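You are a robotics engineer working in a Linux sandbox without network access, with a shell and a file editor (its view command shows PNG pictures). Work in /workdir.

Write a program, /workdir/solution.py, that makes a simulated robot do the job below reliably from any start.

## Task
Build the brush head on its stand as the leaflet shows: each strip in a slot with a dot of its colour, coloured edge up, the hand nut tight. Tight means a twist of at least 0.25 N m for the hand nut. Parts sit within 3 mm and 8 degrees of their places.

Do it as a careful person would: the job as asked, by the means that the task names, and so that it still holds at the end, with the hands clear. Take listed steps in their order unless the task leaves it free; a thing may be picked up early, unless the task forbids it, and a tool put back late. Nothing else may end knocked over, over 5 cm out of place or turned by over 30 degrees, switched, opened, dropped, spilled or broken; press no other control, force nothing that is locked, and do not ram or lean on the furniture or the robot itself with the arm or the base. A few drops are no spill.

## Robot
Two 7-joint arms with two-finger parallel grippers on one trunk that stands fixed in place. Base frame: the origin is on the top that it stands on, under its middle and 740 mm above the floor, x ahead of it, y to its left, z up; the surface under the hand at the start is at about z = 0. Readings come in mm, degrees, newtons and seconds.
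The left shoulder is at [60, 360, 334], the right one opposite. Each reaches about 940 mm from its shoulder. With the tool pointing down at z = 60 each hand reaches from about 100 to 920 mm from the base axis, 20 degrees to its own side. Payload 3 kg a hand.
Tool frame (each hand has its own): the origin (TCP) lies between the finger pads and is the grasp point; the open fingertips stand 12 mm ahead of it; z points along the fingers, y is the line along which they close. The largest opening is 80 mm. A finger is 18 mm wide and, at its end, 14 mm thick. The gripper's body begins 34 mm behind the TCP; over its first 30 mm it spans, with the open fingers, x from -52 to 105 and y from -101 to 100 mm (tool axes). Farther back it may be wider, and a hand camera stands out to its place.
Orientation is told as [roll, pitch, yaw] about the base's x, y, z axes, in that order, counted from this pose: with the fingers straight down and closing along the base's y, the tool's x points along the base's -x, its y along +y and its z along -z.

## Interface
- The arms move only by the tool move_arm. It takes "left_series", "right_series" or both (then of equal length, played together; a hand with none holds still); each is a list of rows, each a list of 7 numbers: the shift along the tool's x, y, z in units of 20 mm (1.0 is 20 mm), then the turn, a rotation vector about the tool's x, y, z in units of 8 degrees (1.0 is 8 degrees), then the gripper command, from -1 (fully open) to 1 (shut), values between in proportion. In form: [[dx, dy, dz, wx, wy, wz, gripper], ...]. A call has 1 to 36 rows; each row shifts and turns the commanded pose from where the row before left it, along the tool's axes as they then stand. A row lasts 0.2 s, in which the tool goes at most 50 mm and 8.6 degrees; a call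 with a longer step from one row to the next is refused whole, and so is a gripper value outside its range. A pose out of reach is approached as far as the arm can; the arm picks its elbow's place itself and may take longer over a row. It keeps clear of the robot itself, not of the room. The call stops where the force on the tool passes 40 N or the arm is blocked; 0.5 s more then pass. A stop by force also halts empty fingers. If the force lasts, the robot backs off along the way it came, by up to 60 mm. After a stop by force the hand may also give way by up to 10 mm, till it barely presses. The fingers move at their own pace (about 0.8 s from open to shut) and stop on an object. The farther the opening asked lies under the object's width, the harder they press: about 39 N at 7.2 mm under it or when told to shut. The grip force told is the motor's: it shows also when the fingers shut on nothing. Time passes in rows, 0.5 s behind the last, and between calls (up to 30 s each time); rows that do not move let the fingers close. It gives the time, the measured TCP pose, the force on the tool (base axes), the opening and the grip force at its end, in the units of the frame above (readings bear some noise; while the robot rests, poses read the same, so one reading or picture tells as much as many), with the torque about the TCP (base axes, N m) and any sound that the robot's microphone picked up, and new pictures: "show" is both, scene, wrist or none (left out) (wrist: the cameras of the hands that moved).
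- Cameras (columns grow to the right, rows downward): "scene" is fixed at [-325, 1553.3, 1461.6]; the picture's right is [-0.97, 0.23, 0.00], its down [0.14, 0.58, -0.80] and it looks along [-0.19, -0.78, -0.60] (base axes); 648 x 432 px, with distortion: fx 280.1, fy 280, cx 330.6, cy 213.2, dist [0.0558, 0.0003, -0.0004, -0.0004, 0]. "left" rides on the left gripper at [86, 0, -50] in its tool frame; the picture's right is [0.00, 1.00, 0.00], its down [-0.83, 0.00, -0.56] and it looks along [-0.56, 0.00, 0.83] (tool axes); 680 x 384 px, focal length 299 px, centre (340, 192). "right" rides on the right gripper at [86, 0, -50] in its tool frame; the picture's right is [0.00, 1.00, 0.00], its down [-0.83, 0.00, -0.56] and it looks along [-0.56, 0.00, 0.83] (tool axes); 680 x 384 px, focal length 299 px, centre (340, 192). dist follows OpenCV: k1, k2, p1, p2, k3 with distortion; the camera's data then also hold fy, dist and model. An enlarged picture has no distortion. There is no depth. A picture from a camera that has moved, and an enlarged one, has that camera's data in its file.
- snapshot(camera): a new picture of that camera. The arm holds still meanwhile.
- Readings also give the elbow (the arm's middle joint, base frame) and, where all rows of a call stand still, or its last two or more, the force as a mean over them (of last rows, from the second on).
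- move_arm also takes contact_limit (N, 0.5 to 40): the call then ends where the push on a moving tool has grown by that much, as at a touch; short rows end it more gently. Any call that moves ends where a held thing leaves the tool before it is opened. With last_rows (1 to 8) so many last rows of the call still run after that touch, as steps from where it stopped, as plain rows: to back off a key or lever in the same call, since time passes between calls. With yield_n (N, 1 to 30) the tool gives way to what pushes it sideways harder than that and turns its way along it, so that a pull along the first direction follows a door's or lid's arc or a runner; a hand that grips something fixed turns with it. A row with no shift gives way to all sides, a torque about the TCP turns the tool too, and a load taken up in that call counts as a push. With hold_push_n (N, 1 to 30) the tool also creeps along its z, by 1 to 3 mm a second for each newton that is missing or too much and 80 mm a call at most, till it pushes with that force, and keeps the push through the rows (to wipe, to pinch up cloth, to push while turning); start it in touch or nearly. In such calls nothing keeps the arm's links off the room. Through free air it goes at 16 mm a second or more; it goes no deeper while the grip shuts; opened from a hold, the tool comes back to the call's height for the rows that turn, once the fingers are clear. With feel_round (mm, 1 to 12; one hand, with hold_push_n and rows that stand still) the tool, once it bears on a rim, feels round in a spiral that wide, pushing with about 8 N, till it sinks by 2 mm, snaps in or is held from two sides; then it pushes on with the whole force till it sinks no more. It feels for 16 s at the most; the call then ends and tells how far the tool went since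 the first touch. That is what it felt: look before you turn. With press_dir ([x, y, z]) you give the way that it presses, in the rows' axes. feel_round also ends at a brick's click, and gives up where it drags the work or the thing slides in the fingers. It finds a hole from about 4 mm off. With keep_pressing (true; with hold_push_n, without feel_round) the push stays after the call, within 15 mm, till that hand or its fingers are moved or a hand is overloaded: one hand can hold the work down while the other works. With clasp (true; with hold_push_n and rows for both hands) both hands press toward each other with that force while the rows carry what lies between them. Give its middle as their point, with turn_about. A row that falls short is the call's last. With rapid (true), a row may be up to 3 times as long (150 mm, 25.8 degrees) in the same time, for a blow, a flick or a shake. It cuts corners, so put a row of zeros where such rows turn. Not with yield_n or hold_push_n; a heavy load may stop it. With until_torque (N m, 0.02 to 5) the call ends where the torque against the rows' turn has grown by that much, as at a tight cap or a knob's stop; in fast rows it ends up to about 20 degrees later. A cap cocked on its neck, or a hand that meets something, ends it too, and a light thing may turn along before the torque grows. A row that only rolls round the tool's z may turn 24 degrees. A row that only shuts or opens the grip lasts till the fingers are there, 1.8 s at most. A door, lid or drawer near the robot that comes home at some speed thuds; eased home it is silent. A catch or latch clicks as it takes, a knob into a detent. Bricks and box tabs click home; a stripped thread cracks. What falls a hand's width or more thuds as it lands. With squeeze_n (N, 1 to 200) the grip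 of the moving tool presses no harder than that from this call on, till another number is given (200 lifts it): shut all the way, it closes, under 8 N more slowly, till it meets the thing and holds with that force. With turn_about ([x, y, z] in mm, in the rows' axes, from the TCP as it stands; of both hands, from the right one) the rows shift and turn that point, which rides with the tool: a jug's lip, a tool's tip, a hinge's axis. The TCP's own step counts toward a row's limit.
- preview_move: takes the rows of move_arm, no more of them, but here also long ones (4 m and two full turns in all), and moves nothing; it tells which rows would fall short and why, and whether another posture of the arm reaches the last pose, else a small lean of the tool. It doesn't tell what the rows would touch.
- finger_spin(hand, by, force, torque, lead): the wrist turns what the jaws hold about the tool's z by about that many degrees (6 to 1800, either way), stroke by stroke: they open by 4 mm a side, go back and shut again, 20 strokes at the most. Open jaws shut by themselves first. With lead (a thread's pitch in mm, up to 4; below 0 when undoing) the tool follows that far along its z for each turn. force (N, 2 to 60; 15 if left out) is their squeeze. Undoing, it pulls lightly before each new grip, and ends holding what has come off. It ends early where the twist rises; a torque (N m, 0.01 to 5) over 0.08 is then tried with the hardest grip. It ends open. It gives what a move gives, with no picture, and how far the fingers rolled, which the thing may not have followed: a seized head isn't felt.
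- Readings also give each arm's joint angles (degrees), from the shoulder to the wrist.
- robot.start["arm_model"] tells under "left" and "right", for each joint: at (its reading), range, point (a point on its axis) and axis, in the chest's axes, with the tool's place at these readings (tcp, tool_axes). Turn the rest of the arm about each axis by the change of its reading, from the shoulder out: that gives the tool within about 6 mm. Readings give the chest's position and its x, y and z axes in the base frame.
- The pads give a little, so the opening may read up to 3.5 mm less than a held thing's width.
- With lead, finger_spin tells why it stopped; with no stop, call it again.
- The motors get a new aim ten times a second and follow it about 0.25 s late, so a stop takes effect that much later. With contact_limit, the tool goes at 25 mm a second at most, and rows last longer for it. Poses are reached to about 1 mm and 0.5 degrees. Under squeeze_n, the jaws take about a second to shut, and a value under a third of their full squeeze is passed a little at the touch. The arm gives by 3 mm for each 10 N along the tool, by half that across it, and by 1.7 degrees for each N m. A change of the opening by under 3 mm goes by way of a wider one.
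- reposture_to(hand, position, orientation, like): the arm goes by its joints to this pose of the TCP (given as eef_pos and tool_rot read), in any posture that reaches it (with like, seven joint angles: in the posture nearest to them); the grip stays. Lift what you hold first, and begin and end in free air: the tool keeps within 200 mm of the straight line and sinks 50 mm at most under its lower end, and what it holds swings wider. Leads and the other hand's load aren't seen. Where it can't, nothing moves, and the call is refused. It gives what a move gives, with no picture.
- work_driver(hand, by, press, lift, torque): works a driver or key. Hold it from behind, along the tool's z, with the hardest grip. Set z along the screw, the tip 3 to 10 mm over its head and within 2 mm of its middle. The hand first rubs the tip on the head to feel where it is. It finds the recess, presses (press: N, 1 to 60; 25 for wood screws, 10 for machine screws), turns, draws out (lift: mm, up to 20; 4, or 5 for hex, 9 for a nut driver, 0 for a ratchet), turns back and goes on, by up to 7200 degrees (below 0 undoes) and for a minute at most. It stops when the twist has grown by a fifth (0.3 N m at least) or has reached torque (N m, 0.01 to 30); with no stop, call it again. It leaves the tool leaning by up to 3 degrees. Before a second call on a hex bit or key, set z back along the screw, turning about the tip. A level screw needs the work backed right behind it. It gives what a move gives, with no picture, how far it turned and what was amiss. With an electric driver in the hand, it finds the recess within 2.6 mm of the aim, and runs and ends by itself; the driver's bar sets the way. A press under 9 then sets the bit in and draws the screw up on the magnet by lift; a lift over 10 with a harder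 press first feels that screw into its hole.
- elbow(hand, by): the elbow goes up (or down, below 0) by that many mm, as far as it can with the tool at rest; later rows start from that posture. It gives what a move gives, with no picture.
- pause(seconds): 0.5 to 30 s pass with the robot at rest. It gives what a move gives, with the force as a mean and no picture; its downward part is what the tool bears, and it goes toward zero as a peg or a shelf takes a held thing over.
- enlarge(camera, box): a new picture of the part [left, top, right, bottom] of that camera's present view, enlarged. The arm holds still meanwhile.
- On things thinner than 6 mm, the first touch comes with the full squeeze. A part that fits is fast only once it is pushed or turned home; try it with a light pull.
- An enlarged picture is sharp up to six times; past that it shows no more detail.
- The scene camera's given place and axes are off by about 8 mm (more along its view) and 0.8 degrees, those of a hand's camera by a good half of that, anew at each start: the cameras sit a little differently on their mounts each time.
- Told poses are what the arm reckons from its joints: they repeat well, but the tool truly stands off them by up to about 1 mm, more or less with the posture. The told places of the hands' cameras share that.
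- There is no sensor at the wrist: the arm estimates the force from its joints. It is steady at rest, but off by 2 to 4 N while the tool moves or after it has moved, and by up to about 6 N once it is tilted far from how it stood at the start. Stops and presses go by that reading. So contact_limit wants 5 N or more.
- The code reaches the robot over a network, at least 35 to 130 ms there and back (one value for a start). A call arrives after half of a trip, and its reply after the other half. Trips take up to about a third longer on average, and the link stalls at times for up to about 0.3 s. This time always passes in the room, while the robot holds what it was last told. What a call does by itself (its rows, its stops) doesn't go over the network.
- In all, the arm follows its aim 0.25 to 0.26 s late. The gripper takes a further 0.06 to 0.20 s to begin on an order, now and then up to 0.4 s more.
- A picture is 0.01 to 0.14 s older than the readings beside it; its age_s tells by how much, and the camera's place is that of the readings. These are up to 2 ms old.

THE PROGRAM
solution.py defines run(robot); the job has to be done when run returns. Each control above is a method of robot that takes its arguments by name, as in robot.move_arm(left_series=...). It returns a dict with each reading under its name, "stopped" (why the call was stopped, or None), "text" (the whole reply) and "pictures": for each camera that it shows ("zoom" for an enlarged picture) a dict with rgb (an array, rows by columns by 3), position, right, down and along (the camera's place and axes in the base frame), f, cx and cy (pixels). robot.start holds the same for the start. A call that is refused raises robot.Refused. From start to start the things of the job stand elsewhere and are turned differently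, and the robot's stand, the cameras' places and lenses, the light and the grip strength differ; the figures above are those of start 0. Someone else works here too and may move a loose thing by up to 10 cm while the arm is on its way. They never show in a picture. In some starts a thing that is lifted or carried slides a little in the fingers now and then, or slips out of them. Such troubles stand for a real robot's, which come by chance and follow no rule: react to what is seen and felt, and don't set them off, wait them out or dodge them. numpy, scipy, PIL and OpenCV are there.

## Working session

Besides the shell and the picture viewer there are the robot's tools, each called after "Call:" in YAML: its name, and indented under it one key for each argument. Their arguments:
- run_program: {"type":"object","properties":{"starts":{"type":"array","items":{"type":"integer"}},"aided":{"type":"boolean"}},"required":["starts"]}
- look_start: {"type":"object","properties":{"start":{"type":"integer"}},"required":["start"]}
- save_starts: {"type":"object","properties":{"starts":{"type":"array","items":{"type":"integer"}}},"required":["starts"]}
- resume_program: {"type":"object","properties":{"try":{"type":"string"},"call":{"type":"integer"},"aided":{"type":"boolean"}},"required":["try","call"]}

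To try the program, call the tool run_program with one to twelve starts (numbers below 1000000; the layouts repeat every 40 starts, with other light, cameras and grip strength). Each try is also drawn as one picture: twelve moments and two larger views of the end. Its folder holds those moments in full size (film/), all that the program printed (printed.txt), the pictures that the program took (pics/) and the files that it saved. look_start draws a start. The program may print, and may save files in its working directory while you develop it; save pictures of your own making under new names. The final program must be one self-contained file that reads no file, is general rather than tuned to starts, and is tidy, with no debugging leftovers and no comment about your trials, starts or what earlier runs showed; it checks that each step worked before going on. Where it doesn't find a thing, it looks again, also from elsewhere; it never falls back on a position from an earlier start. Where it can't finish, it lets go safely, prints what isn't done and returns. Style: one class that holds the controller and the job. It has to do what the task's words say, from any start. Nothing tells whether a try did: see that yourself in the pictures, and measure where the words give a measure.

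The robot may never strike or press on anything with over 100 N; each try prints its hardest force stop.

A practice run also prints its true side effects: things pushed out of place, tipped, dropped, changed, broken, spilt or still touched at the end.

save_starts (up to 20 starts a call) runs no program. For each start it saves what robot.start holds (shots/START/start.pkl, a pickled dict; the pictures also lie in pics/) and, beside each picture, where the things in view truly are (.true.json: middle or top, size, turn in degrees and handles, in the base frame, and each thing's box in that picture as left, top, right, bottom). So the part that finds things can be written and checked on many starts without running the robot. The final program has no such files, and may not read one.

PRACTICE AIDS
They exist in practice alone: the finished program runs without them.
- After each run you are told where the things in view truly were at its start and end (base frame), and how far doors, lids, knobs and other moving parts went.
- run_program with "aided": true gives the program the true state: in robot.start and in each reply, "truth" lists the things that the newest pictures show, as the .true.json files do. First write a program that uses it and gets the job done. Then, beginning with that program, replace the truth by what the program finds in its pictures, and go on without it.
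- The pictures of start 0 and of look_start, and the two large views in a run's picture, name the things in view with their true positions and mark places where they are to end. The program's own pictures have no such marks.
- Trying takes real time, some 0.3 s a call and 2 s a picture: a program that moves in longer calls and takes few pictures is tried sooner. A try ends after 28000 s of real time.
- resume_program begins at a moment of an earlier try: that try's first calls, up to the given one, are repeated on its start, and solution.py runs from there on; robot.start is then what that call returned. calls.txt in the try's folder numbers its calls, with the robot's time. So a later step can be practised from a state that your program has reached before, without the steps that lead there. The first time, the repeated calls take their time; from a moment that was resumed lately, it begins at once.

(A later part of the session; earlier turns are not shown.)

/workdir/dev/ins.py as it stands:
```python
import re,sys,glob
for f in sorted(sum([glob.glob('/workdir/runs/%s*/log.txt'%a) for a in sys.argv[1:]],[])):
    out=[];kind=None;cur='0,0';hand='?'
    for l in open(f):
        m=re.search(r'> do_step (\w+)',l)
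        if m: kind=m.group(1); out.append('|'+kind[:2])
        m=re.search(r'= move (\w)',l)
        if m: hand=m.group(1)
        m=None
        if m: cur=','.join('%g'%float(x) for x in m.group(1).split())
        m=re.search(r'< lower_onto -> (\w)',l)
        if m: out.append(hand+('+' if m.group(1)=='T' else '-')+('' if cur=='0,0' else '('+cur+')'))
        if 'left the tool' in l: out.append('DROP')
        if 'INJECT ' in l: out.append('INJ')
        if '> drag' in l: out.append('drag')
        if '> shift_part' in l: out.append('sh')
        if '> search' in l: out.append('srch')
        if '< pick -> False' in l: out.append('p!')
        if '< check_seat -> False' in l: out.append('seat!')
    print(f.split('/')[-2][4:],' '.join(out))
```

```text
8 [0.3, 0.11, -0.11] [-0.1, -2.1, 158.0] [([315.0, 145.0, 151.0], None, 55.0), ([315.0, 145.0, 85.0], None, -90.0)]
9 [0.2, 0.17, -0.12] [-0.3, -2.1, 159.7] [([315.0, 145.0, 151.0], None, 55.0), ([315.0, 145.0, 85.0], None, -90.0)]
10 [0.32, 0.26, -0.05] [-0.2, -2.1, 161.1] [([315.0, 145.0, 151.0], None, 55.0), ([315.0, 145.0, 85.0], None, -90.0)]
11 [0.32, 0.09, -0.15] [-0.3, -2.1, 162.3] [([315.0, 145.0, 151.0], None, 55.0), ([315.0, 145.0, 85.0], None, -90.0)]
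12 [0.18, 0.02, -0.16] [-0.2, -2.1, 163.6] [([315.0, 145.0, 151.0], None, 57.0), ([315.0, 145.0, 85.0], None, -90.0)]
13 [0.2, 0.23, -0.17] [-0.3, -2.0, 165.4] [([315.0, 145.0, 151.0], None, 58.0), ([315.0, 145.0, 85.0], None, -90.0)]
t=1051 calls=705 shots=126 cpu=72

start 19: the program ran to its end; ended at 983 s after 657 calls; force stops 0; side effects: none; picture: runs/024_start19/film.png
truly, at the start (base frame, mm): slotted hub middle [393.0, 293.0, 37.0], turned 77.0 degrees; spacer ring middle [307.0, 295.0, 20.0], turned 80.0 degrees; end flange middle [518.0, 356.0, 4.0], turned 87.0 degrees; spacer ring middle [187.0, 92.0, 8.0], turned -89.0 degrees; end flange middle [332.0, -235.0, 16.0], turned -52.0 degrees; red brush strip middle [318.0, 205.0, 37.0], turned -90.0 degrees; blue brush strip middle [318.0, -115.0, 37.0], turned -90.0 degrees; red brush strip middle [362.0, 205.0, 37.0], turned -90.0 degrees; blue brush strip middle [362.0, -115.0, 37.0], turned -90.0 degrees; red brush strip middle [406.0, 205.0, 37.0], turned -90.0 degrees; blue brush strip middle [406.0, -115.0, 37.0], turned -90.0 degrees; red brush strip middle [450.0, 205.0, 37.0], turned -90.0 degrees; blue brush strip middle [450.0, -115.0, 37.0], turned -90.0 degrees; thick washer middle [250.0, 90.0, 22.0], turned -90.0 degrees; hand nut middle [195.0, -219.0, 10.0], turned -59.0 degrees; leaflet middle [608.0, 43.0, 133.0], turned -92.0 degrees
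truly, at the end (base frame, mm): slotted hub middle [365.0, 45.0, 91.0], turned 4.0 degrees; spacer ring middle [365.0, 45.0, 131.0], turned 114.0 degrees; end flange middle [365.0, 45.0, 62.0], turned 26.0 degrees; end flange middle [365.0, 45.0, 120.0], turned -146.0 degrees; red brush strip middle [319.0, 43.0, 90.0], turned -176.0 degrees; blue brush strip middle [335.0, 10.0, 90.0], turned -131.0 degrees; red brush strip middle [368.0, -1.0, 90.0], turned -86.0 degrees; blue brush strip middle [330.0, 76.0, 90.0], turned 139.0 degrees; red brush strip middle [362.0, 91.0, 90.0], turned 94.0 degrees; blue brush strip middle [395.0, 80.0, 90.0], turned 49.0 degrees; red brush strip middle [411.0, 49.0, 90.0], turned 4.0 degrees; blue brush strip middle [400.0, 15.0, 90.0], turned -41.0 degrees; thick washer middle [364.0, 45.0, 141.0], turned -78.0 degrees; hand nut middle [365.0, 45.0, 151.0], turned 118.0 degrees; dressing stand middle [365.0, 45.0, 85.0], turned -90.0 degrees; brush head kit board middle [340.0, 45.0, 12.0], turned -90.0 degrees
The brush head is built and its nut is tight.
before [{'name': 'hand nut', 'centre': [365.0, 45.0, 151.0], 'size': [40.0, 38.0, 16.0], 'yaw': 97.0, 'tilt': 0, 'foot_top_z': [143.0, 159.0]}]
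0 [0.13, -0.15, -0.12] [0.0, 0.2, -149.8] [([365.0, 45.0, 151.0], None, 98.0), ([365.0, 45.0, 85.0], None, -90.0)]
1 [-0.01, -0.11, -0.11] [0.0, 0.2, -148.3] [([365.0, 45.0, 151.0], None, 99.0), ([365.0, 45.0, 85.0], None, -90.0)]
2 [-0.01, -0.03, -0.11] [0.0, 0.2, -146.8] [([365.0, 45.0, 151.0], None, 101.0), ([365.0, 45.0, 85.0], None, -90.0)]
3 [-0.06, -0.1, -0.1] [0.0, 0.2, -145.3] [([365.0, 45.0, 151.0], None, 102.0), ([365.0, 45.0, 85.0], None, -90.0)]
4 [-0.04, -0.11, -0.14] [0.0, 0.2, -143.7] [([365.0, 45.0, 151.0], None, 104.0), ([365.0, 45.0, 85.0], None, -90.0)]
5 [-0.02, -0.06, -0.16] [0.0, 0.2, -142.3] [([365.0, 45.0, 151.0], None, 105.0), ([365.0, 45.0, 85.0], None, -90.0)]
6 [0.0, -0.05, -0.11] [0.0, 0.2, -140.7] [([365.0, 45.0, 151.0], None, 107.0), ([365.0, 45.0, 85.0], None, -90.0)]
7 [-0.08, -0.1, -0.06] [0.0, 0.2, -139.2] [([365.0, 45.0, 151.0], None, 108.0), ([365.0, 45.0, 85.0], None, -90.0)]
8 [-0.19, -0.13, -0.1] [0.0, 0.2, -137.6] [([365.0, 45.0, 151.0], None, 110.0), ([365.0, 45.0, 85.0], None, -90.0)]
9 [-0.13, -0.09, -0.11] [0.0, 0.2, -136.3] [([365.0, 45.0, 151.0], None, 111.0), ([365.0, 45.0, 85.0], None, -90.0)]
10 [-0.12, -0.02, -0.16] [0.0, 0.2, -134.7] [([365.0, 45.0, 151.0], None, 113.0), ([365.0, 45.0, 85.0], None, -90.0)]
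11 [-0.11, -0.1, -0.17] [0.0, 0.2, -133.1] [([365.0, 45.0, 151.0], None, 115.0), ([365.0, 45.0, 85.0], None, -90.0)]
12 [-0.09, -0.15, -0.11] [0.0, 0.2, -131.7] [([365.0, 45.0, 151.0], None, 116.0), ([365.0, 45.0, 85.0], None, -90.0)]
13 [-0.09, -0.2, -0.17] [0.0, 0.2, -130.0] [([365.0, 45.0, 151.0], None, 118.0), ([365.0, 45.0, 85.0], None, -90.0)]
t=983 calls=657 shots=118 cpu=57

start 33: the program ran to its end; ended at 1113 s after 735 calls; force stops 0; side effects: none; picture: runs/024_start33/film.png
truly, at the start (base frame, mm): slotted hub middle [387.0, 442.0, 25.0], turned -126.0 degrees; spacer ring middle [488.0, 350.0, 8.0], turned -115.0 degrees; end flange middle [283.0, 431.0, 4.0], turned -93.0 degrees; spacer ring middle [230.0, 60.0, 20.0], turned -74.0 degrees; end flange middle [212.0, -164.0, 16.0], turned -164.0 degrees; red brush strip middle [318.0, 255.0, 37.0], turned -90.0 degrees; blue brush strip middle [318.0, -65.0, 37.0], turned -90.0 degrees; red brush strip middle [362.0, 255.0, 37.0], turned -90.0 degrees; blue brush strip middle [362.0, -65.0, 37.0], turned -90.0 degrees; red brush strip middle [406.0, 255.0, 37.0], turned -90.0 degrees; blue brush strip middle [406.0, -65.0, 37.0], turned -90.0 degrees; red brush strip middle [450.0, 255.0, 37.0], turned -90.0 degrees; blue brush strip middle [450.0, -65.0, 37.0], turned -90.0 degrees; thick washer middle [250.0, 140.0, 22.0], turned -90.0 degrees; hand nut middle [398.0, -171.0, 20.0], turned 34.0 degrees; leaflet middle [595.0, 78.0, 133.0], turned -91.0 degrees
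truly, at the end (base frame, mm): slotted hub middle [365.0, 95.0, 91.0], turned -177.0 degrees; end flange middle [364.0, 95.0, 120.0], turned 57.0 degrees; spacer ring middle [365.0, 94.0, 131.0], turned -36.0 degrees; end flange middle [365.0, 95.0, 62.0], turned 130.0 degrees; red brush strip middle [319.0, 93.0, 90.0], turned -177.0 degrees; blue brush strip middle [334.0, 61.0, 90.0], turned -132.0 degrees; red brush strip middle [363.0, 141.0, 90.0], turned 93.0 degrees; blue brush strip middle [331.0, 126.0, 90.0], turned 138.0 degrees; red brush strip middle [367.0, 49.0, 90.0], turned -87.0 degrees; blue brush strip middle [399.0, 64.0, 90.0], turned -42.0 degrees; red brush strip middle [411.0, 98.0, 90.0], turned 3.0 degrees; blue brush strip middle [396.0, 129.0, 90.0], turned 48.0 degrees; thick washer middle [365.0, 95.0, 141.0], turned 29.0 degrees; hand nut middle [365.0, 95.0, 151.0], turned -63.0 degrees; dressing stand middle [365.0, 95.0, 85.0], turned -90.0 degrees; brush head kit board middle [340.0, 95.0, 12.0], turned -90.0 degrees
The brush head is built and its nut is tight.
before [{'name': 'hand nut', 'centre': [365.0, 95.0, 151.0], 'size': [40.0, 38.0, 16.0], 'yaw': -80.0, 'tilt': 0, 'foot_top_z': [143.0, 159.0]}]
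0 [-0.03, 0.12, -0.25] [-0.1, 0.0, -11.5] [([365.0, 95.0, 151.0], None, -80.0), ([365.0, 95.0, 85.0], None, -90.0)]
1 [0.09, 0.21, -0.13] [0.0, 0.0, -9.8] [([365.0, 95.0, 151.0], None, -80.0), ([365.0, 95.0, 85.0], None, -90.0)]
2 [-0.05, 0.09, -0.23] [0.0, 0.0, -8.6] [([365.0, 95.0, 151.0], None, -80.0), ([365.0, 95.0, 85.0], None, -90.0)]
3 [-0.07, -0.09, -0.41] [0.0, 0.0, -7.3] [([365.0, 95.0, 151.0], None, -79.0), ([365.0, 95.0, 85.0], None, -90.0)]
4 [-0.07, 0.01, -0.34] [0.0, 0.0, -5.7] [([365.0, 95.0, 151.0], None, -77.0), ([365.0, 95.0, 85.0], None, -90.0)]
5 [-0.21, 0.12, -0.13] [0.1, 0.0, -4.3] [([365.0, 95.0, 151.0], None, -76.0), ([365.0, 95.0, 85.0], None, -90.0)]
6 [-0.04, 0.14, -0.26] [0.1, 0.0, -2.8] [([365.0, 95.0, 151.0], None, -74.0), ([365.0, 95.0, 85.0], None, -90.0)]
7 [-0.13, 0.06, -0.25] [0.1, 0.0, -1.2] [([365.0, 95.0, 151.0], None, -73.0), ([365.0, 95.0, 85.0], None, -90.0)]
8 [0.13, -0.03, -0.26] [0.1, 0.0, 0.3] [([365.0, 95.0, 151.0], None, -71.0), ([365.0, 95.0, 85.0], None, -90.0)]
9 [-0.01, 0.08, -0.14] [0.2, 0.0, 1.7] [([365.0, 95.0, 151.0], None, -70.0), ([365.0, 95.0, 85.0], None, -90.0)]
10 [0.1, 0.04, -0.14] [0.3, 0.1, 3.3] [([365.0, 95.0, 151.0], None, -68.0), ([365.0, 95.0, 85.0], None, -90.0)]
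11 [0.01, -0.1, -0.21] [0.2, 0.0, 4.8] [([365.0, 95.0, 151.0], None, -67.0), ([365.0, 95.0, 85.0], None, -90.0)]
12 [0.04, 0.0, -0.18] [0.3, 0.1, 6.2] [([365.0, 95.0, 151.0], None, -65.0), ([365.0, 95.0, 85.0], None, -90.0)]
13 [0.01, -0.02, -0.18] [0.2, 0.1, 7.8] [([365.0, 95.0, 151.0], None, -64.0), ([365.0, 95.0, 85.0], None, -90.0)]
t=1113 calls=735 shots=120 cpu=110

start 46: the program ran to its end; ended at 1138 s after 752 calls; force stops 0; side effects: none; picture: runs/024_start46/film.png
truly, at the start (base frame, mm): slotted hub middle [349.0, 414.0, 31.0], turned 125.0 degrees; spacer ring middle [270.0, 396.0, 15.0], turned 175.0 degrees; end flange middle [112.0, 196.0, 4.0], turned 147.0 degrees; spacer ring middle [478.0, 52.0, 16.0], turned -118.0 degrees; end flange middle [454.0, -157.0, 16.0], turned 119.0 degrees; red brush strip middle [318.0, 255.0, 37.0], turned -90.0 degrees; blue brush strip middle [318.0, -65.0, 37.0], turned -90.0 degrees; red brush strip middle [362.0, 255.0, 37.0], turned -90.0 degrees; blue brush strip middle [362.0, -65.0, 37.0], turned -90.0 degrees; red brush strip middle [406.0, 255.0, 37.0], turned -90.0 degrees; blue brush strip middle [406.0, -65.0, 37.0], turned -90.0 degrees; red brush strip middle [450.0, 255.0, 37.0], turned -90.0 degrees; blue brush strip middle [450.0, -65.0, 37.0], turned -90.0 degrees; thick washer middle [250.0, 140.0, 22.0], turned -90.0 degrees; hand nut middle [197.0, 60.0, 11.0], turned 157.0 degrees; leaflet middle [610.0, 95.0, 133.0], turned -90.0 degrees
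truly, at the end (base frame, mm): slotted hub middle [365.0, 95.0, 91.0], turned 3.0 degrees; end flange middle [365.0, 94.0, 120.0], turned -158.0 degrees; spacer ring middle [365.0, 94.0, 132.0], turned -123.0 degrees; red brush strip middle [319.0, 92.0, 90.0], turned -177.0 degrees; blue brush strip middle [334.0, 61.0, 90.0], turned -132.0 degrees; red brush strip middle [362.0, 141.0, 90.0], turned 93.0 degrees; blue brush strip middle [330.0, 126.0, 90.0], turned 138.0 degrees; red brush strip middle [368.0, 49.0, 90.0], turned -87.0 degrees; blue brush strip middle [396.0, 129.0, 90.0], turned 48.0 degrees; red brush strip middle [411.0, 97.0, 90.0], turned 3.0 degrees; blue brush strip middle [399.0, 64.0, 90.0], turned -42.0 degrees; thick washer middle [365.0, 94.0, 141.0], turned 7.0 degrees; hand nut middle [365.0, 95.0, 151.0], turned -29.0 degrees; dressing stand middle [365.0, 95.0, 85.0], turned -90.0 degrees; brush head kit board middle [340.0, 95.0, 12.0], turned -90.0 degrees; leaflet middle [610.0, 95.0, 133.0], turned -90.0 degrees
The brush head is built and its nut is tight.
before [{'name': 'hand nut', 'centre': [365.0, 95.0, 151.0], 'size': [40.0, 38.0, 16.0], 'yaw': -46.0, 'tilt': 0, 'foot_top_z': [143.0, 159.0]}]
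0 [-0.09, -0.13, 0.02] [0.1, 0.1, -157.6] [([365.0, 95.0, 151.0], None, -46.0), ([365.0, 95.0, 85.0], None, -90.0)]
1 [-0.08, -0.06, 0.08] [0.1, 0.1, -156.0] [([365.0, 95.0, 151.0], None, -45.0), ([365.0, 95.0, 85.0], None, -90.0)]
2 [-0.02, -0.02, -0.06] [0.1, 0.1, -155.0] [([365.0, 95.0, 151.0], None, -45.0), ([365.0, 95.0, 85.0], None, -90.0)]
3 [0.0, -0.14, -0.15] [0.1, 0.1, -153.5] [([365.0, 95.0, 151.0], None, -43.0), ([365.0, 95.0, 85.0], None, -90.0)]
4 [-0.14, -0.09, -0.22] [0.1, 0.1, -151.9] [([365.0, 95.0, 151.0], None, -42.0), ([365.0, 95.0, 85.0], None, -90.0)]
5 [-0.22, 0.05, -0.14] [0.1, 0.1, -150.4] [([365.0, 95.0, 151.0], None, -40.0), ([365.0, 95.0, 85.0], None, -90.0)]
6 [-0.12, 0.02, -0.05] [0.1, 0.1, -148.9] [([365.0, 95.0, 151.0], None, -39.0), ([365.0, 95.0, 85.0], None, -90.0)]
7 [-0.22, 0.02, 0.07] [0.0, 0.1, -147.4] [([365.0, 95.0, 151.0], None, -37.0), ([365.0, 95.0, 85.0], None, -90.0)]
8 [-0.13, 0.06, 0.06] [0.0, 0.0, -146.0] [([365.0, 95.0, 151.0], None, -36.0), ([365.0, 95.0, 85.0], None, -90.0)]
9 [-0.14, 0.03, -0.03] [0.0, 0.0, -144.4] [([365.0, 95.0, 151.0], None, -35.0), ([365.0, 95.0, 85.0], None, -90.0)]
10 [-0.17, 0.03, 0.11] [0.0, 0.0, -142.9] [([365.0, 95.0, 151.0], None, -33.0), ([365.0, 95.0, 85.0], None, -90.0)]
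11 [-0.19, -0.01, 0.01] [0.1, 0.0, -141.3] [([365.0, 95.0, 151.0], None, -32.0), ([365.0, 95.0, 85.0], None, -90.0)]
12 [-0.2, 0.02, 0.02] [0.1, 0.0, -139.9] [([365.0, 95.0, 151.0], None, -30.0), ([365.0, 95.0, 85.0], None, -90.0)]
13 [-0.21, 0.09, -0.07] [0.1, 0.0, -138.4] [([365.0, 95.0, 151.0], None, -29.0), ([365.0, 95.0, 85.0], None, -90.0)]
t=1138 calls=752 shots=134 cpu=179

start 51: the program ran to its end; ended at 1120 s after 713 calls; force stops 0; side effects: none; picture: runs/024_start51/film.png
truly, at the start (base frame, mm): slotted hub middle [368.0, 473.0, 37.0], turned -56.0 degrees; end flange middle [263.0, 427.0, 16.0], turned 152.0 degrees; spacer ring middle [189.0, -11.0, 8.0], turned 111.0 degrees; end flange middle [224.0, 176.0, 16.0], turned -23.0 degrees; red brush strip middle [318.0, 355.0, 37.0], turned -90.0 degrees; blue brush strip middle [318.0, 35.0, 37.0], turned -90.0 degrees; red brush strip middle [362.0, 355.0, 37.0], turned -90.0 degrees; blue brush strip middle [362.0, 35.0, 37.0], turned -90.0 degrees; red brush strip middle [406.0, 355.0, 37.0], turned -90.0 degrees; blue brush strip middle [406.0, 35.0, 37.0], turned -90.0 degrees; red brush strip middle [450.0, 355.0, 37.0], turned -90.0 degrees; blue brush strip middle [450.0, 35.0, 37.0], turned -90.0 degrees; thick washer middle [250.0, 240.0, 22.0], turned -90.0 degrees; hand nut middle [371.0, -35.0, 20.0], turned -100.0 degrees; leaflet middle [603.0, 237.0, 133.0], turned -87.0 degrees; dressing stand middle [365.0, 195.0, 85.0], turned -90.0 degrees
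truly, at the end (base frame, mm): slotted hub middle [365.0, 195.0, 91.0], turned -176.0 degrees; end flange middle [365.0, 195.0, 120.0], turned -121.0 degrees; spacer ring middle [365.0, 195.0, 132.0], turned -61.0 degrees; end flange middle [364.0, 195.0, 62.0], turned 99.0 degrees; red brush strip middle [319.0, 192.0, 90.0], turned -176.0 degrees; blue brush strip middle [335.0, 160.0, 90.0], turned -131.0 degrees; red brush strip middle [362.0, 241.0, 90.0], turned 94.0 degrees; blue brush strip middle [331.0, 226.0, 90.0], turned 139.0 degrees; red brush strip middle [368.0, 149.0, 90.0], turned -86.0 degrees; blue brush strip middle [400.0, 165.0, 90.0], turned -41.0 degrees; red brush strip middle [411.0, 198.0, 90.0], turned 4.0 degrees; blue brush strip middle [396.0, 230.0, 90.0], turned 49.0 degrees; thick washer middle [364.0, 195.0, 141.0], turned -46.0 degrees; hand nut middle [365.0, 195.0, 151.0], turned -38.0 degrees; dressing stand middle [365.0, 195.0, 85.0], turned -90.0 degrees; brush head kit board middle [340.0, 195.0, 12.0], turned -90.0 degrees
The brush head is built and its nut is tight.
before [{'name': 'hand nut', 'centre': [365.0, 195.0, 151.0], 'size': [40.0, 38.0, 16.0], 'yaw': -55.0, 'tilt': 0, 'foot_top_z': [143.0, 159.0]}]
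0 [-0.31, 0.03, -0.04] [0.2, -0.1, 13.6] [([365.0, 195.0, 151.0], None, -55.0), ([365.0, 195.0, 85.0], None, -90.0)]
1 [-0.31, -0.08, -0.03] [0.2, -0.1, 15.1] [([365.0, 195.0, 151.0], None, -55.0), ([365.0, 195.0, 85.0], None, -90.0)]
2 [-0.33, -0.07, -0.2] [0.3, -0.1, 16.2] [([365.0, 195.0, 151.0], None, -54.0), ([365.0, 195.0, 85.0], None, -90.0)]
3 [-0.2, -0.03, -0.1] [0.3, -0.1, 17.7] [([365.0, 195.0, 151.0], None, -52.0), ([365.0, 195.0, 85.0], None, -90.0)]
4 [-0.24, -0.05, -0.12] [0.3, -0.2, 19.1] [([365.0, 195.0, 151.0], None, -51.0), ([365.0, 195.0, 85.0], None, -90.0)]
5 [-0.06, -0.12, -0.02] [0.2, -0.3, 20.7] [([365.0, 195.0, 151.0], None, -50.0), ([365.0, 195.0, 85.0], None, -90.0)]
6 [-0.05, -0.07, -0.14] [0.3, 0.0, 22.3] [([365.0, 195.0, 151.0], None, -48.0), ([365.0, 195.0, 85.0], None, -90.0)]
7 [-0.08, 0.08, -0.24] [0.3, -0.2, 23.7] [([365.0, 195.0, 151.0], None, -47.0), ([365.0, 195.0, 85.0], None, -90.0)]
8 [-0.12, 0.07, -0.18] [0.3, -0.2, 25.2] [([365.0, 195.0, 151.0], None, -45.0), ([365.0, 195.0, 85.0], None, -90.0)]
9 [-0.06, 0.09, -0.12] [0.2, -0.2, 26.6] [([365.0, 195.0, 151.0], None, -44.0), ([365.0, 195.0, 85.0], None, -90.0)]
10 [-0.18, -0.24, -0.21] [0.2, 0.0, 28.1] [([365.0, 195.0, 151.0], None, -43.0), ([365.0, 195.0, 85.0], None, -90.0)]
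11 [-0.19, -0.14, -0.19] [0.1, -0.1, 29.7] [([365.0, 195.0, 151.0], None, -41.0), ([365.0, 195.0, 85.0], None, -90.0)]
12 [-0.21, -0.12, -0.11] [0.1, -0.1, 31.2] [([365.0, 195.0, 151.0], None, -39.0), ([365.0, 195.0, 85.0], None, -90.0)]
13 [-0.13, -0.15, -0.13] [0.1, -0.1, 32.8] [([365.0, 195.0, 151.0], None, -38.0), ([365.0, 195.0, 85.0], None, -90.0)]
t=1120 calls=713 shots=127 cpu=101

start 63: the program ran to its end; ended at 3077 s after 2102 calls; force stops 0; side effects: none; picture: runs/024_start63/film.png
truly, at the start (base frame, mm): slotted hub middle [193.0, 673.0, 33.0], turned 158.0 degrees; spacer ring middle [193.0, 299.0, 8.0], turned 54.0 degrees; end flange middle [387.0, 666.0, 16.0], turned 23.0 degrees; spacer ring middle [279.0, 556.0, 20.0], turned 103.0 degrees; end flange middle [164.0, 461.0, 4.0], turned -83.0 degrees; red brush strip middle [318.0, 555.0, 37.0], turned -90.0 degrees; blue brush strip middle [318.0, 235.0, 37.0], turned -90.0 degrees; red brush strip middle [362.0, 555.0, 37.0], turned -90.0 degrees; blue brush strip middle [362.0, 235.0, 37.0], turned -90.0 degrees; red brush strip middle [406.0, 555.0, 37.0], turned -90.0 degrees; blue brush strip middle [406.0, 235.0, 37.0], turned -90.0 degrees; red brush strip middle [450.0, 555.0, 37.0], turned -90.0 degrees; blue brush strip middle [450.0, 235.0, 37.0], turned -90.0 degrees; thick washer middle [250.0, 440.0, 22.0], turned -90.0 degrees; hand nut middle [170.0, 543.0, 8.0], turned -40.0 degrees; cup hinge middle [470.0, 55.0, 31.0], turned -90.0 degrees
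truly, at the end (base frame, mm): slotted hub middle [364.0, 395.0, 91.0], turned 2.0 degrees; spacer ring middle [364.0, 395.0, 132.0], turned 117.0 degrees; end flange middle [364.0, 395.0, 120.0], turned -86.0 degrees; red brush strip middle [318.0, 393.0, 90.0], turned -178.0 degrees; blue brush strip middle [333.0, 361.0, 90.0], turned -133.0 degrees; red brush strip middle [362.0, 441.0, 90.0], turned 92.0 degrees; blue brush strip middle [395.0, 429.0, 90.0], turned 47.0 degrees; red brush strip middle [366.0, 349.0, 90.0], turned -88.0 degrees; blue brush strip middle [398.0, 364.0, 90.0], turned -43.0 degrees; red brush strip middle [410.0, 397.0, 90.0], turned 2.0 degrees; blue brush strip middle [330.0, 427.0, 90.0], turned 137.0 degrees; thick washer middle [364.0, 396.0, 142.0], turned -89.0 degrees; hand nut middle [339.0, 639.0, 20.0], turned -138.0 degrees
Stopped: could not mount the hand nut. Not done: hand nut
t=3077 calls=2102 shots=419 cpu=828

start 79: the program ran to its end; ended at 1130 s after 719 calls; force stops 0; side effects: none; picture: runs/024_start79/film.png
truly, at the start (base frame, mm): slotted hub middle [424.0, 749.0, 37.0], turned -135.0 degrees; spacer ring middle [238.0, 746.0, 20.0], turned 139.0 degrees; end flange middle [124.0, 675.0, 4.0], turned 93.0 degrees; spacer ring middle [309.0, 207.0, 20.0], turned -100.0 degrees; end flange middle [151.0, 474.0, 4.0], turned 107.0 degrees; red brush strip middle [318.0, 655.0, 37.0], turned -90.0 degrees; blue brush strip middle [318.0, 335.0, 37.0], turned -90.0 degrees; red brush strip middle [362.0, 655.0, 37.0], turned -90.0 degrees; blue brush strip middle [362.0, 335.0, 37.0], turned -90.0 degrees; red brush strip middle [406.0, 655.0, 37.0], turned -90.0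 degrees; blue brush strip middle [406.0, 335.0, 37.0], turned -90.0 degrees; red brush strip middle [450.0, 655.0, 37.0], turned -90.0 degrees; blue brush strip middle [450.0, 335.0, 37.0], turned -90.0 degrees; thick washer middle [250.0, 540.0, 22.0], turned -90.0 degrees; hand nut middle [395.0, 234.0, 20.0], turned 20.0 degrees; cup hinge middle [470.0, 75.0, 31.0], turned -90.0 degrees
truly, at the end (base frame, mm): slotted hub middle [365.0, 495.0, 91.0], turned -88.0 degrees; end flange middle [365.0, 496.0, 62.0], turned -145.0 degrees; spacer ring middle [364.0, 495.0, 131.0], turned -2.0 degrees; end flange middle [365.0, 496.0, 120.0], turned -35.0 degrees; red brush strip middle [363.0, 541.0, 90.0], turned 92.0 degrees; blue brush strip middle [331.0, 527.0, 90.0], turned 137.0 degrees; red brush strip middle [319.0, 494.0, 90.0], turned -178.0 degrees; blue brush strip middle [397.0, 529.0, 90.0], turned 47.0 degrees; red brush strip middle [366.0, 449.0, 90.0], turned -88.0 degrees; blue brush strip middle [333.0, 462.0, 90.0], turned -133.0 degrees; red brush strip middle [411.0, 497.0, 90.0], turned 2.0 degrees; blue brush strip middle [398.0, 463.0, 90.0], turned -43.0 degrees; thick washer middle [365.0, 495.0, 141.0], turned 173.0 degrees; hand nut middle [365.0, 495.0, 151.0], turned -127.0 degrees; dressing stand middle [365.0, 495.0, 85.0], turned -90.0 degrees; brush head kit board middle [340.0, 495.0, 12.0], turned -90.0 degrees
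The brush head is built and its nut is tight.
before [{'name': 'hand nut', 'centre': [365.0, 495.0, 151.0], 'size': [40.0, 38.0, 16.0], 'yaw': -139.0, 'tilt': 0, 'foot_top_z': [143.0, 159.0]}]
0 [0.03, -0.01, -0.14] [0.0, -0.2, 64.8] [([365.0, 495.0, 151.0], None, -138.0), ([365.0, 495.0, 85.0], None, -90.0)]
1 [0.05, -0.13, -0.18] [0.0, -0.3, 66.1] [([365.0, 495.0, 151.0], None, -137.0), ([365.0, 495.0, 85.0], None, -90.0)]
2 [0.1, -0.13, -0.2] [0.1, -0.4, 67.8] [([365.0, 495.0, 151.0], None, -136.0), ([365.0, 495.0, 85.0], None, -90.0)]
3 [0.09, -0.14, -0.22] [0.0, -0.2, 69.3] [([365.0, 495.0, 151.0], None, -135.0), ([365.0, 495.0, 85.0], None, -90.0)]
4 [0.09, -0.16, -0.13] [0.0, -0.2, 70.7] [([365.0, 495.0, 151.0], None, -134.0), ([365.0, 495.0, 85.0], None, -90.0)]
5 [-0.01, -0.04, -0.23] [0.0, -0.2, 72.6] [([365.0, 495.0, 151.0], None, -133.0), ([365.0, 495.0, 85.0], None, -90.0)]
6 [0.01, -0.17, -0.15] [-0.1, -0.2, 74.1] [([365.0, 495.0, 151.0], None, -132.0), ([365.0, 495.0, 85.0], None, -90.0)]
7 [0.07, -0.22, -0.14] [-0.1, -0.2, 75.5] [([365.0, 495.0, 151.0], None, -131.0), ([365.0, 495.0, 85.0], None, -90.0)]
8 [0.06, -0.18, -0.14] [-0.1, -0.2, 77.0] [([365.0, 495.0, 151.0], None, -130.0), ([365.0, 495.0, 85.0], None, -90.0)]
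9 [0.1, -0.32, -0.17] [-0.1, -0.2, 78.4] [([365.0, 495.0, 151.0], None, -130.0), ([365.0, 495.0, 85.0], None, -90.0)]
10 [0.15, -0.26, -0.08] [-0.1, -0.2, 79.8] [([365.0, 495.0, 151.0], None, -129.0), ([365.0, 495.0, 85.0], None, -90.0)]
11 [0.18, -0.19, -0.04] [-0.1, -0.2, 81.4] [([365.0, 495.0, 151.0], None, -128.0), ([365.0, 495.0, 85.0], None, -90.0)]
12 [0.03, -0.26, -0.06] [-0.1, -0.2, 82.9] [([365.0, 495.0, 151.0], None, -128.0), ([365.0, 495.0, 85.0], None, -90.0)]
13 [0.07, -0.29, -0.06] [-0.1, -0.2, 84.5] [([365.0, 495.0, 151.0], None, -127.0), ([365.0, 495.0, 85.0], None, -90.0)]
t=1130 calls=719 shots=134 cpu=209
```

```bash
cd /workdir; python3 dev/ins.py 024; grep -n "do_step nut" runs/024_start63/log.txt; awk '/> do_step nut/{f=1} f' runs/024_start63/log.txt | grep -vE "fit \[|plan_set_down|is_seen|= swing.*True|= enter.*True|> look_|> examine|go_see|go_look" | sed -E 's/  +/ /g' | cut -c1-200 | head -80
```

```text
start11 |ri sh drag sh r+ |fl r+ |hu l+ |re r+ |re r+ |re l+ |re p! srch r+ |bl l+ |bl r+ |bl l+ |bl l+ |fl DROP srch r+ |ri r+ |wa r+ |nu r+
start19 sh |ri r+ |fl l+ |hu r+ |re r+ |re l+ |re r+ |re l+ |bl l+ |bl l+ |bl l+ |bl l+ |fl l+ |ri r+ |wa r+ |nu l+
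start24 |ri l+ |fl sh p! p! p! p! l+ |hu r+ |re r+ |re r+ |re l+ |re l+ |bl l+ |bl l+ |bl l+ |bl l+ |fl r+ |ri r+ |wa r+ |nu l+ seat! r+
start29 |ri sh l+ |fl sh l+ |hu l- l+ |re r+ |re r+ |re l+ |re l+ |bl l+ |bl p! l+ |bl r+ |bl l+ |fl r+ |ri r+ |wa r+ |nu r+
start30 sh |ri r+ |fl l+ |hu r+ |re r+ |re l+ |re r+ |re l+ |bl l+ |bl l+ |bl l+ |bl l+ |fl l+ |ri l+ |wa r+ |nu l+
start33 |ri l+ |fl p! p! p! p! p! p! p! p! p! p! p! p! sh l+ |hu l+ |re r+ |re r+ |re l+ |re l+ |bl l+ |bl l+ |bl l+ |bl l- l+ |fl r+ |ri r+ |wa r+ |nu l+
start36 |ri r+ |fl r+ |hu l+ |re r+ |re r+ |re l+ |re l+ |bl l+ |bl l+ |bl l+ |bl l+ |fl r+ |ri r+ |wa r+ |nu l+
start37 |ri l+ |fl sh drag srch sh l+ |hu r+ |re r+ |re r+ |re l+ |re l+ |bl l+ |bl l+ |bl l+ |bl l+ |fl r+ |ri r+ |wa r+ |nu l+
start46 |ri sh l+ |fl r+ |hu l+ |re r+ |re r+ |re l+ |re l+ |bl l+ |bl l+ |bl l+ |bl l+ |fl r+ |ri l+ |wa r+ |nu DROP srch sh l+
start51 |ri sh drag sh drag sh p! srch r+ |fl r+ |hu l+ |re r+ |re r+ |re l+ |re l+ |bl l+ |bl r+ |bl l+ |bl l+ |fl r+ |ri r+ |wa r+ |nu r+
start63 sh sh |ri r+ |fl sh l+ |hu DROP p! srch l+ |re l+ |re l+ |re l+ |re l+ |bl r+ |bl l+ |bl l+ |bl l+ |fl l+ |ri l- l- l- l- l+ |wa p! srch l+ |nu l- l- l- l- l- l- l- l- l- DROP srch l- l- l- l- l- l- l- l- l- l- l- l- l- l- l- l- l- l- l- DROP srch
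start79 |ri l+ |fl sh l+ |hu l+ |re l+ |re l+ |re l+ |re l+ |bl l+ |bl l+ |bl l+ |bl l+ |fl l+ |ri l+ |wa l- l- l+ |nu l+
4921:1764.7 1068  > do_step nut
1764.7 1068 > do_step nut
1764.7 1068 = plan_mount left nut [-0. 0. 8.] -> (<way left c18 [364.8 395.2 163.8] lean0 yaw60>,<way left c18 [364.8 395.2 163.8] lean0 yaw90>) (0.1s)
1764.7 1068 = plan_mount right nut [0. 0. 8.] -> () (0.1s)
1764.7 1068 = plan_fetch <nut [338.8 150.7 20. ] t0 y-149 s0.97/164> -> (<way left c20 [338.8 150.7 28. ] lean0 yaw31>,<way left c20 [338.8 150.7 28. ] lean0 yaw-14>) (0.3s)
1764.7 1068 > pick <nut [338.8 150.7 20. ] t0 y-149 s0.97/164> <way left c20 [338.8 150.7 28. ] lean0 yaw31>
1770.2 1074 < look_again -> True (0.1s)
1770.2 1074 > close_in left <nut [338.6 151.9 20.3] t0 y-149 s0.97/164> [338.6 151.9 28.3]
1773.6 1076 = move left [338.6 151.9 28.3] 4 -> True ([338.6, 152.4, 29.4], [0.1, 0.3, 2.4]) (0.0s)
1773.6 1076 < close_in -> True (0.0s)
1773.6 1076 > lift left <nut [338.6 151.9 20.3] t0 y-149 s0.97/164>
1777.2 1079 = move left [338.6 151.9 64.3] 5 -> True ([338.1, 152.7, 65.1], [-0.2, 0.7, -0.5]) (0.0s)
1778.8 1081 < lift -> True (0.0s)
1778.8 1081 < pick -> True (0.1s)
1778.8 1081 > mount_held nut
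1778.8 1082 < look_in_hand -> True [ -0.5 0.5 -7.3 -7.2 -0.2 178.8] (0.2s)
1778.8 1082 = plan_mount left nut [0.5 0.5 7.3] -> () (0.0s)
1778.8 1082 > set_down
1778.8 1082 = plan_mount left nut [0. 0. 8.] -> (<way left c18 [364.8 395.2 163.8] lean0 yaw75>,<way left c18 [364.8 395.2 163.8] lean0 yaw45>) (0.1s)
1778.8 1082 = plan_fetch <nut [251.9 635.4 20. ] t0 y-121 s0.00/0> -> (<way left c22 [251.9 635.4 28. ] lean0 yaw104>,<way left c22 [251.9 635.4 28. ] lean0 yaw149>) (0.2s)
1778.8 1082 = plan_mount left nut [-0. 0. 8.] -> (<way left c18 [364.8 395.2 163.8] lean0 yaw60>,<way left c18 [364.8 395.2 163.8] lean0 yaw90>) (0.1s)
1778.8 1082 = plan_fetch <nut [251.9 635.4 20. ] t0 y-151 s0.00/0> -> (<way left c22 [251.9 635.4 28. ] lean0 yaw119>,<way left c22 [251.9 635.4 28. ] lean0 yaw74>) (0.2s)
1778.8 1082 = plan_mount left nut [0. 0. 8.] -> (<way left c18 [364.8 395.2 163.8] lean0 yaw75>,<way left c18 [364.8 395.2 163.8] lean0 yaw45>) (0.1s)
1778.8 1082 = plan_fetch <nut [339.9 639.4 20. ] t0 y-151 s0.00/0> -> (<way left c18 [339.9 639.4 28. ] lean0 yaw-106>,<way left c18 [339.9 639.4 28. ] lean0 yaw119>) (0.2s)
1778.8 1082 = choose_set_down <nut [338.6 151.9 20.3] t0 y-149 s0.97/164> -> <way left c20 [341.1 639.6 27.6] lean5 yaw30> (1.0s)
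1785.6 1087 < look_in_hand -> True [ -0.3 0.7 -7.3 -7.9 -0.3 178.8] (0.2s)
1788.1 1088 = move left [341.1 639.6 43.6] 10 -> True ([341.7, 639.8, 43.7], [-0.5, 1.4, 0.8]) (0.0s)
1788.1 1089 ! move_arm stopped in row 8 (left hand): the force on the tool changed by as much as was asked; the commanded pose now lies on the row's line, as far along as the tool got [] [341.9, 639.9
1790.3 1089 = move left [341.1 639.6 27.6] 2 -> False ([341.9, 639.9, 30.2], [0.3, 0.6, 1.0]) (0.0s)
1800.8 1096 < examine -> <nut [340.6 639.2 20. ] t0 y-61 s0.95/181> (3.0s)
1800.8 1096 < set_down -> None (4.2s)
1800.8 1096 < mount_held -> False (4.4s)
1800.8 1096 = plan_mount left nut [0. 0. 8.] -> (<way left c18 [364.8 395.2 163.8] lean0 yaw75>,<way left c18 [364.8 395.2 163.8] lean0 yaw45>) (0.1s)
1800.8 1096 = plan_fetch <nut [340.6 639.2 20. ] t0 y-61 s0.95/181> -> (<way left c18 [340.6 639.2 28. ] lean0 yaw-16>,<way left c18 [340.6 639.2 28. ] lean0 yaw74>) (0.3s)
1800.8 1096 > pick <nut [340.6 639.2 20. ] t0 y-61 s0.95/181> <way left c18 [340.6 639.2 28. ] lean0 yaw-16>
1810.0 1102 < look_again -> True (0.1s)
1810.0 1102 > close_in left <nut [340.5 639.8 20.2] t0 y-60 s0.95/181> [340.5 639.8 28.2]
1813.6 1104 = move left [340.5 639.8 28.2] 4 -> True ([340.4, 639.8, 28.3], [-1.1, -0.6, 2.3]) (0.0s)
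1813.6 1104 < close_in -> True (0.0s)
1813.6 1104 > lift left <nut [340.5 639.8 20.2] t0 y-60 s0.95/181>
1817.5 1107 = move left [340.5 639.8 64.2] 5 -> True ([340.3, 639.6, 63.7], [-0.6, -0.6, 0.7]) (0.0s)
1819.0 1109 < lift -> True (0.0s)
1819.0 1109 < pick -> True (0.1s)
1819.0 1109 > mount_held nut
1819.0 1110 < look_in_hand -> True [ -0.1 0.2 -6. 1.9 -3.8 -44.7] (0.2s)
1819.0 1110 = plan_mount left nut [0.1 0.2 6. ] -> () (0.0s)
1819.0 1110 > set_down
1819.0 1110 = plan_mount left nut [-0. 0. 8.] -> (<way left c18 [364.8 395.2 163.8] lean0 yaw60>,<way left c18 [364.8 395.2 163.8] lean0 yaw90>) (0.1s)
1819.0 1110 = plan_fetch <nut [251.9 635.4 20.1] t0 y15 s0.00/0> -> (<way left c22 [251.9 635.4 28.1] lean0 yaw105>,<way left c22 [251.9 635.4 28.1] lean0 yaw150>) (0.3s)
1819.0 1110 = plan_mount left nut [0. 0. 8.] -> (<way left c18 [364.8 395.2 163.8] lean0 yaw75>,<way left c18 [364.8 395.2 163.8] lean0 yaw45>) (0.1s)
1819.0 1110 = plan_fetch <nut [339.9 639.4 20.1] t0 y15 s0.00/0> -> (<way left c18 [339.9 639.4 28.1] lean0 yaw-120>,<way left c18 [339.9 639.4 28.1] lean0 yaw105>) (0.3s)
1819.0 1110 = choose_set_down <nut [340.5 639.8 20.2] t0 y-60 s0.95/181> -> <way left c20 [340.3 639.8 26.4] lean4 yaw60> (0.9s)
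1825.2 1115 < look_in_hand -> True [ 0. 0.5 -4.5 2.4 -8. -43.9] (0.2s)
1827.7 1116 = move left [340.3 639.8 42.4] 10 -> True ([340.1, 639.5, 42.1], [-1.0, -0.8, 1.4]) (0.0s)
1827.7 1117 ! move_arm stopped in row 8 (left hand): the force on the tool changed by as much as was asked; the commanded pose now lies on the row's line, as far along as the tool got [] [340.5, 639.6
1830.0 1117 = move left [340.3 639.8 26.4] 2 -> False ([340.5, 639.6, 28.7], [-1.3, 0.6, 1.3]) (0.0s)
1840.3 1124 < examine -> <nut [339.8 638.8 20. ] t0 y150 s0.94/181> (3.2s)
1840.3 1124 < set_down -> None (4.3s)
1840.3 1124 < mount_held -> False (4.6s)
1840.3 1124 = plan_mount left nut [0. 0. 8.] -> (<way left c18 [364.8 395.2 163.8] lean0 yaw60>,<way left c18 [364.8 395.2 163.8] lean0 yaw90>) (0.1s)
1840.3 1124 = plan_fetch <nut [339.8 638.8 20. ] t0 y150 s0.94/181> -> (<way left c18 [339.8 638.8 28. ] lean0 yaw-120>,<way left c18 [339.8 638.8 28. ] lean0 yaw-75>) (0.3s)
1840.3 1124 > pick <nut [339.8 638.8 20. ] t0 y150 s0.94/181> <way left c18 [339.8 638.8 28. ] lean0 yaw-120>
1847.5 1130 < look_again -> True (0.1s)
1847.5 1130 > close_in left <nut [340. 638. 20.] t0 y150 s0.94/181> [340. 638. 28.]
1851.0 1132 = move left [340. 638. 28.] 4 -> True ([340.3, 637.9, 28.2], [0.7, 0.3, 2.0]) (0.0s)
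1851.0 1132 < close_in -> True (0.0s)
1851.0 1132 > lift left <nut [340. 638. 20.] t0 y150 s0.94/181>
1854.9 1135 = move left [340. 638. 64.] 5 -> True ([340.2, 637.7, 63.7], [-1.4, -0.4, -0.1]) (0.0s)
1856.5 1137 < lift -> True (0.0s)
1856.5 1137 < pick -> True (0.1s)
1856.5 1137 > mount_held nut
1856.5 1138 < look_in_hand -> True [ -0.6 0.5 -6. 3.4 -2.8 -90.3] (0.2s)
1856.5 1138 = plan_mount left nut [0.6 0.5 6. ] -> (<way left c14 [365.8 394.7 161.7] lean4 yaw0>,<way left c15 [365.9 395.3 161.7] lean4 yaw30>) (0.1s)
1862.9 1144 < look_at_stand -> True (0.1s)
1862.9 1145 < look_in_hand -> True [ 0.2 -0.6 -6.3 4.3 -3.5 -93.2] (0.2s)
1862.9 1145 > lower_onto [365.1 395.1 151.7]
1867.3 1150 ! move_arm stopped in row 2 (left hand): the force on the tool changed by as much as was asked; the commanded pose now lies on the row's line, as far along as the tool got [] [365.5, 395.8
1868.3 1150 = move left [365.5 395.7 162. ] 1.80 -> False ([365.5, 395.8, 174.5], [0.4, 0.8, 1.5]) (0.0s)
1869.9 1151 < lower_onto -> False (0.0s)
1871.6 1155 < look_at_stand -> True (0.1s)
1871.6 1156 < look_in_hand -> True [ -1.5 0.6 -5.9 3.7 -2.5 -90.7] (0.2s)
```

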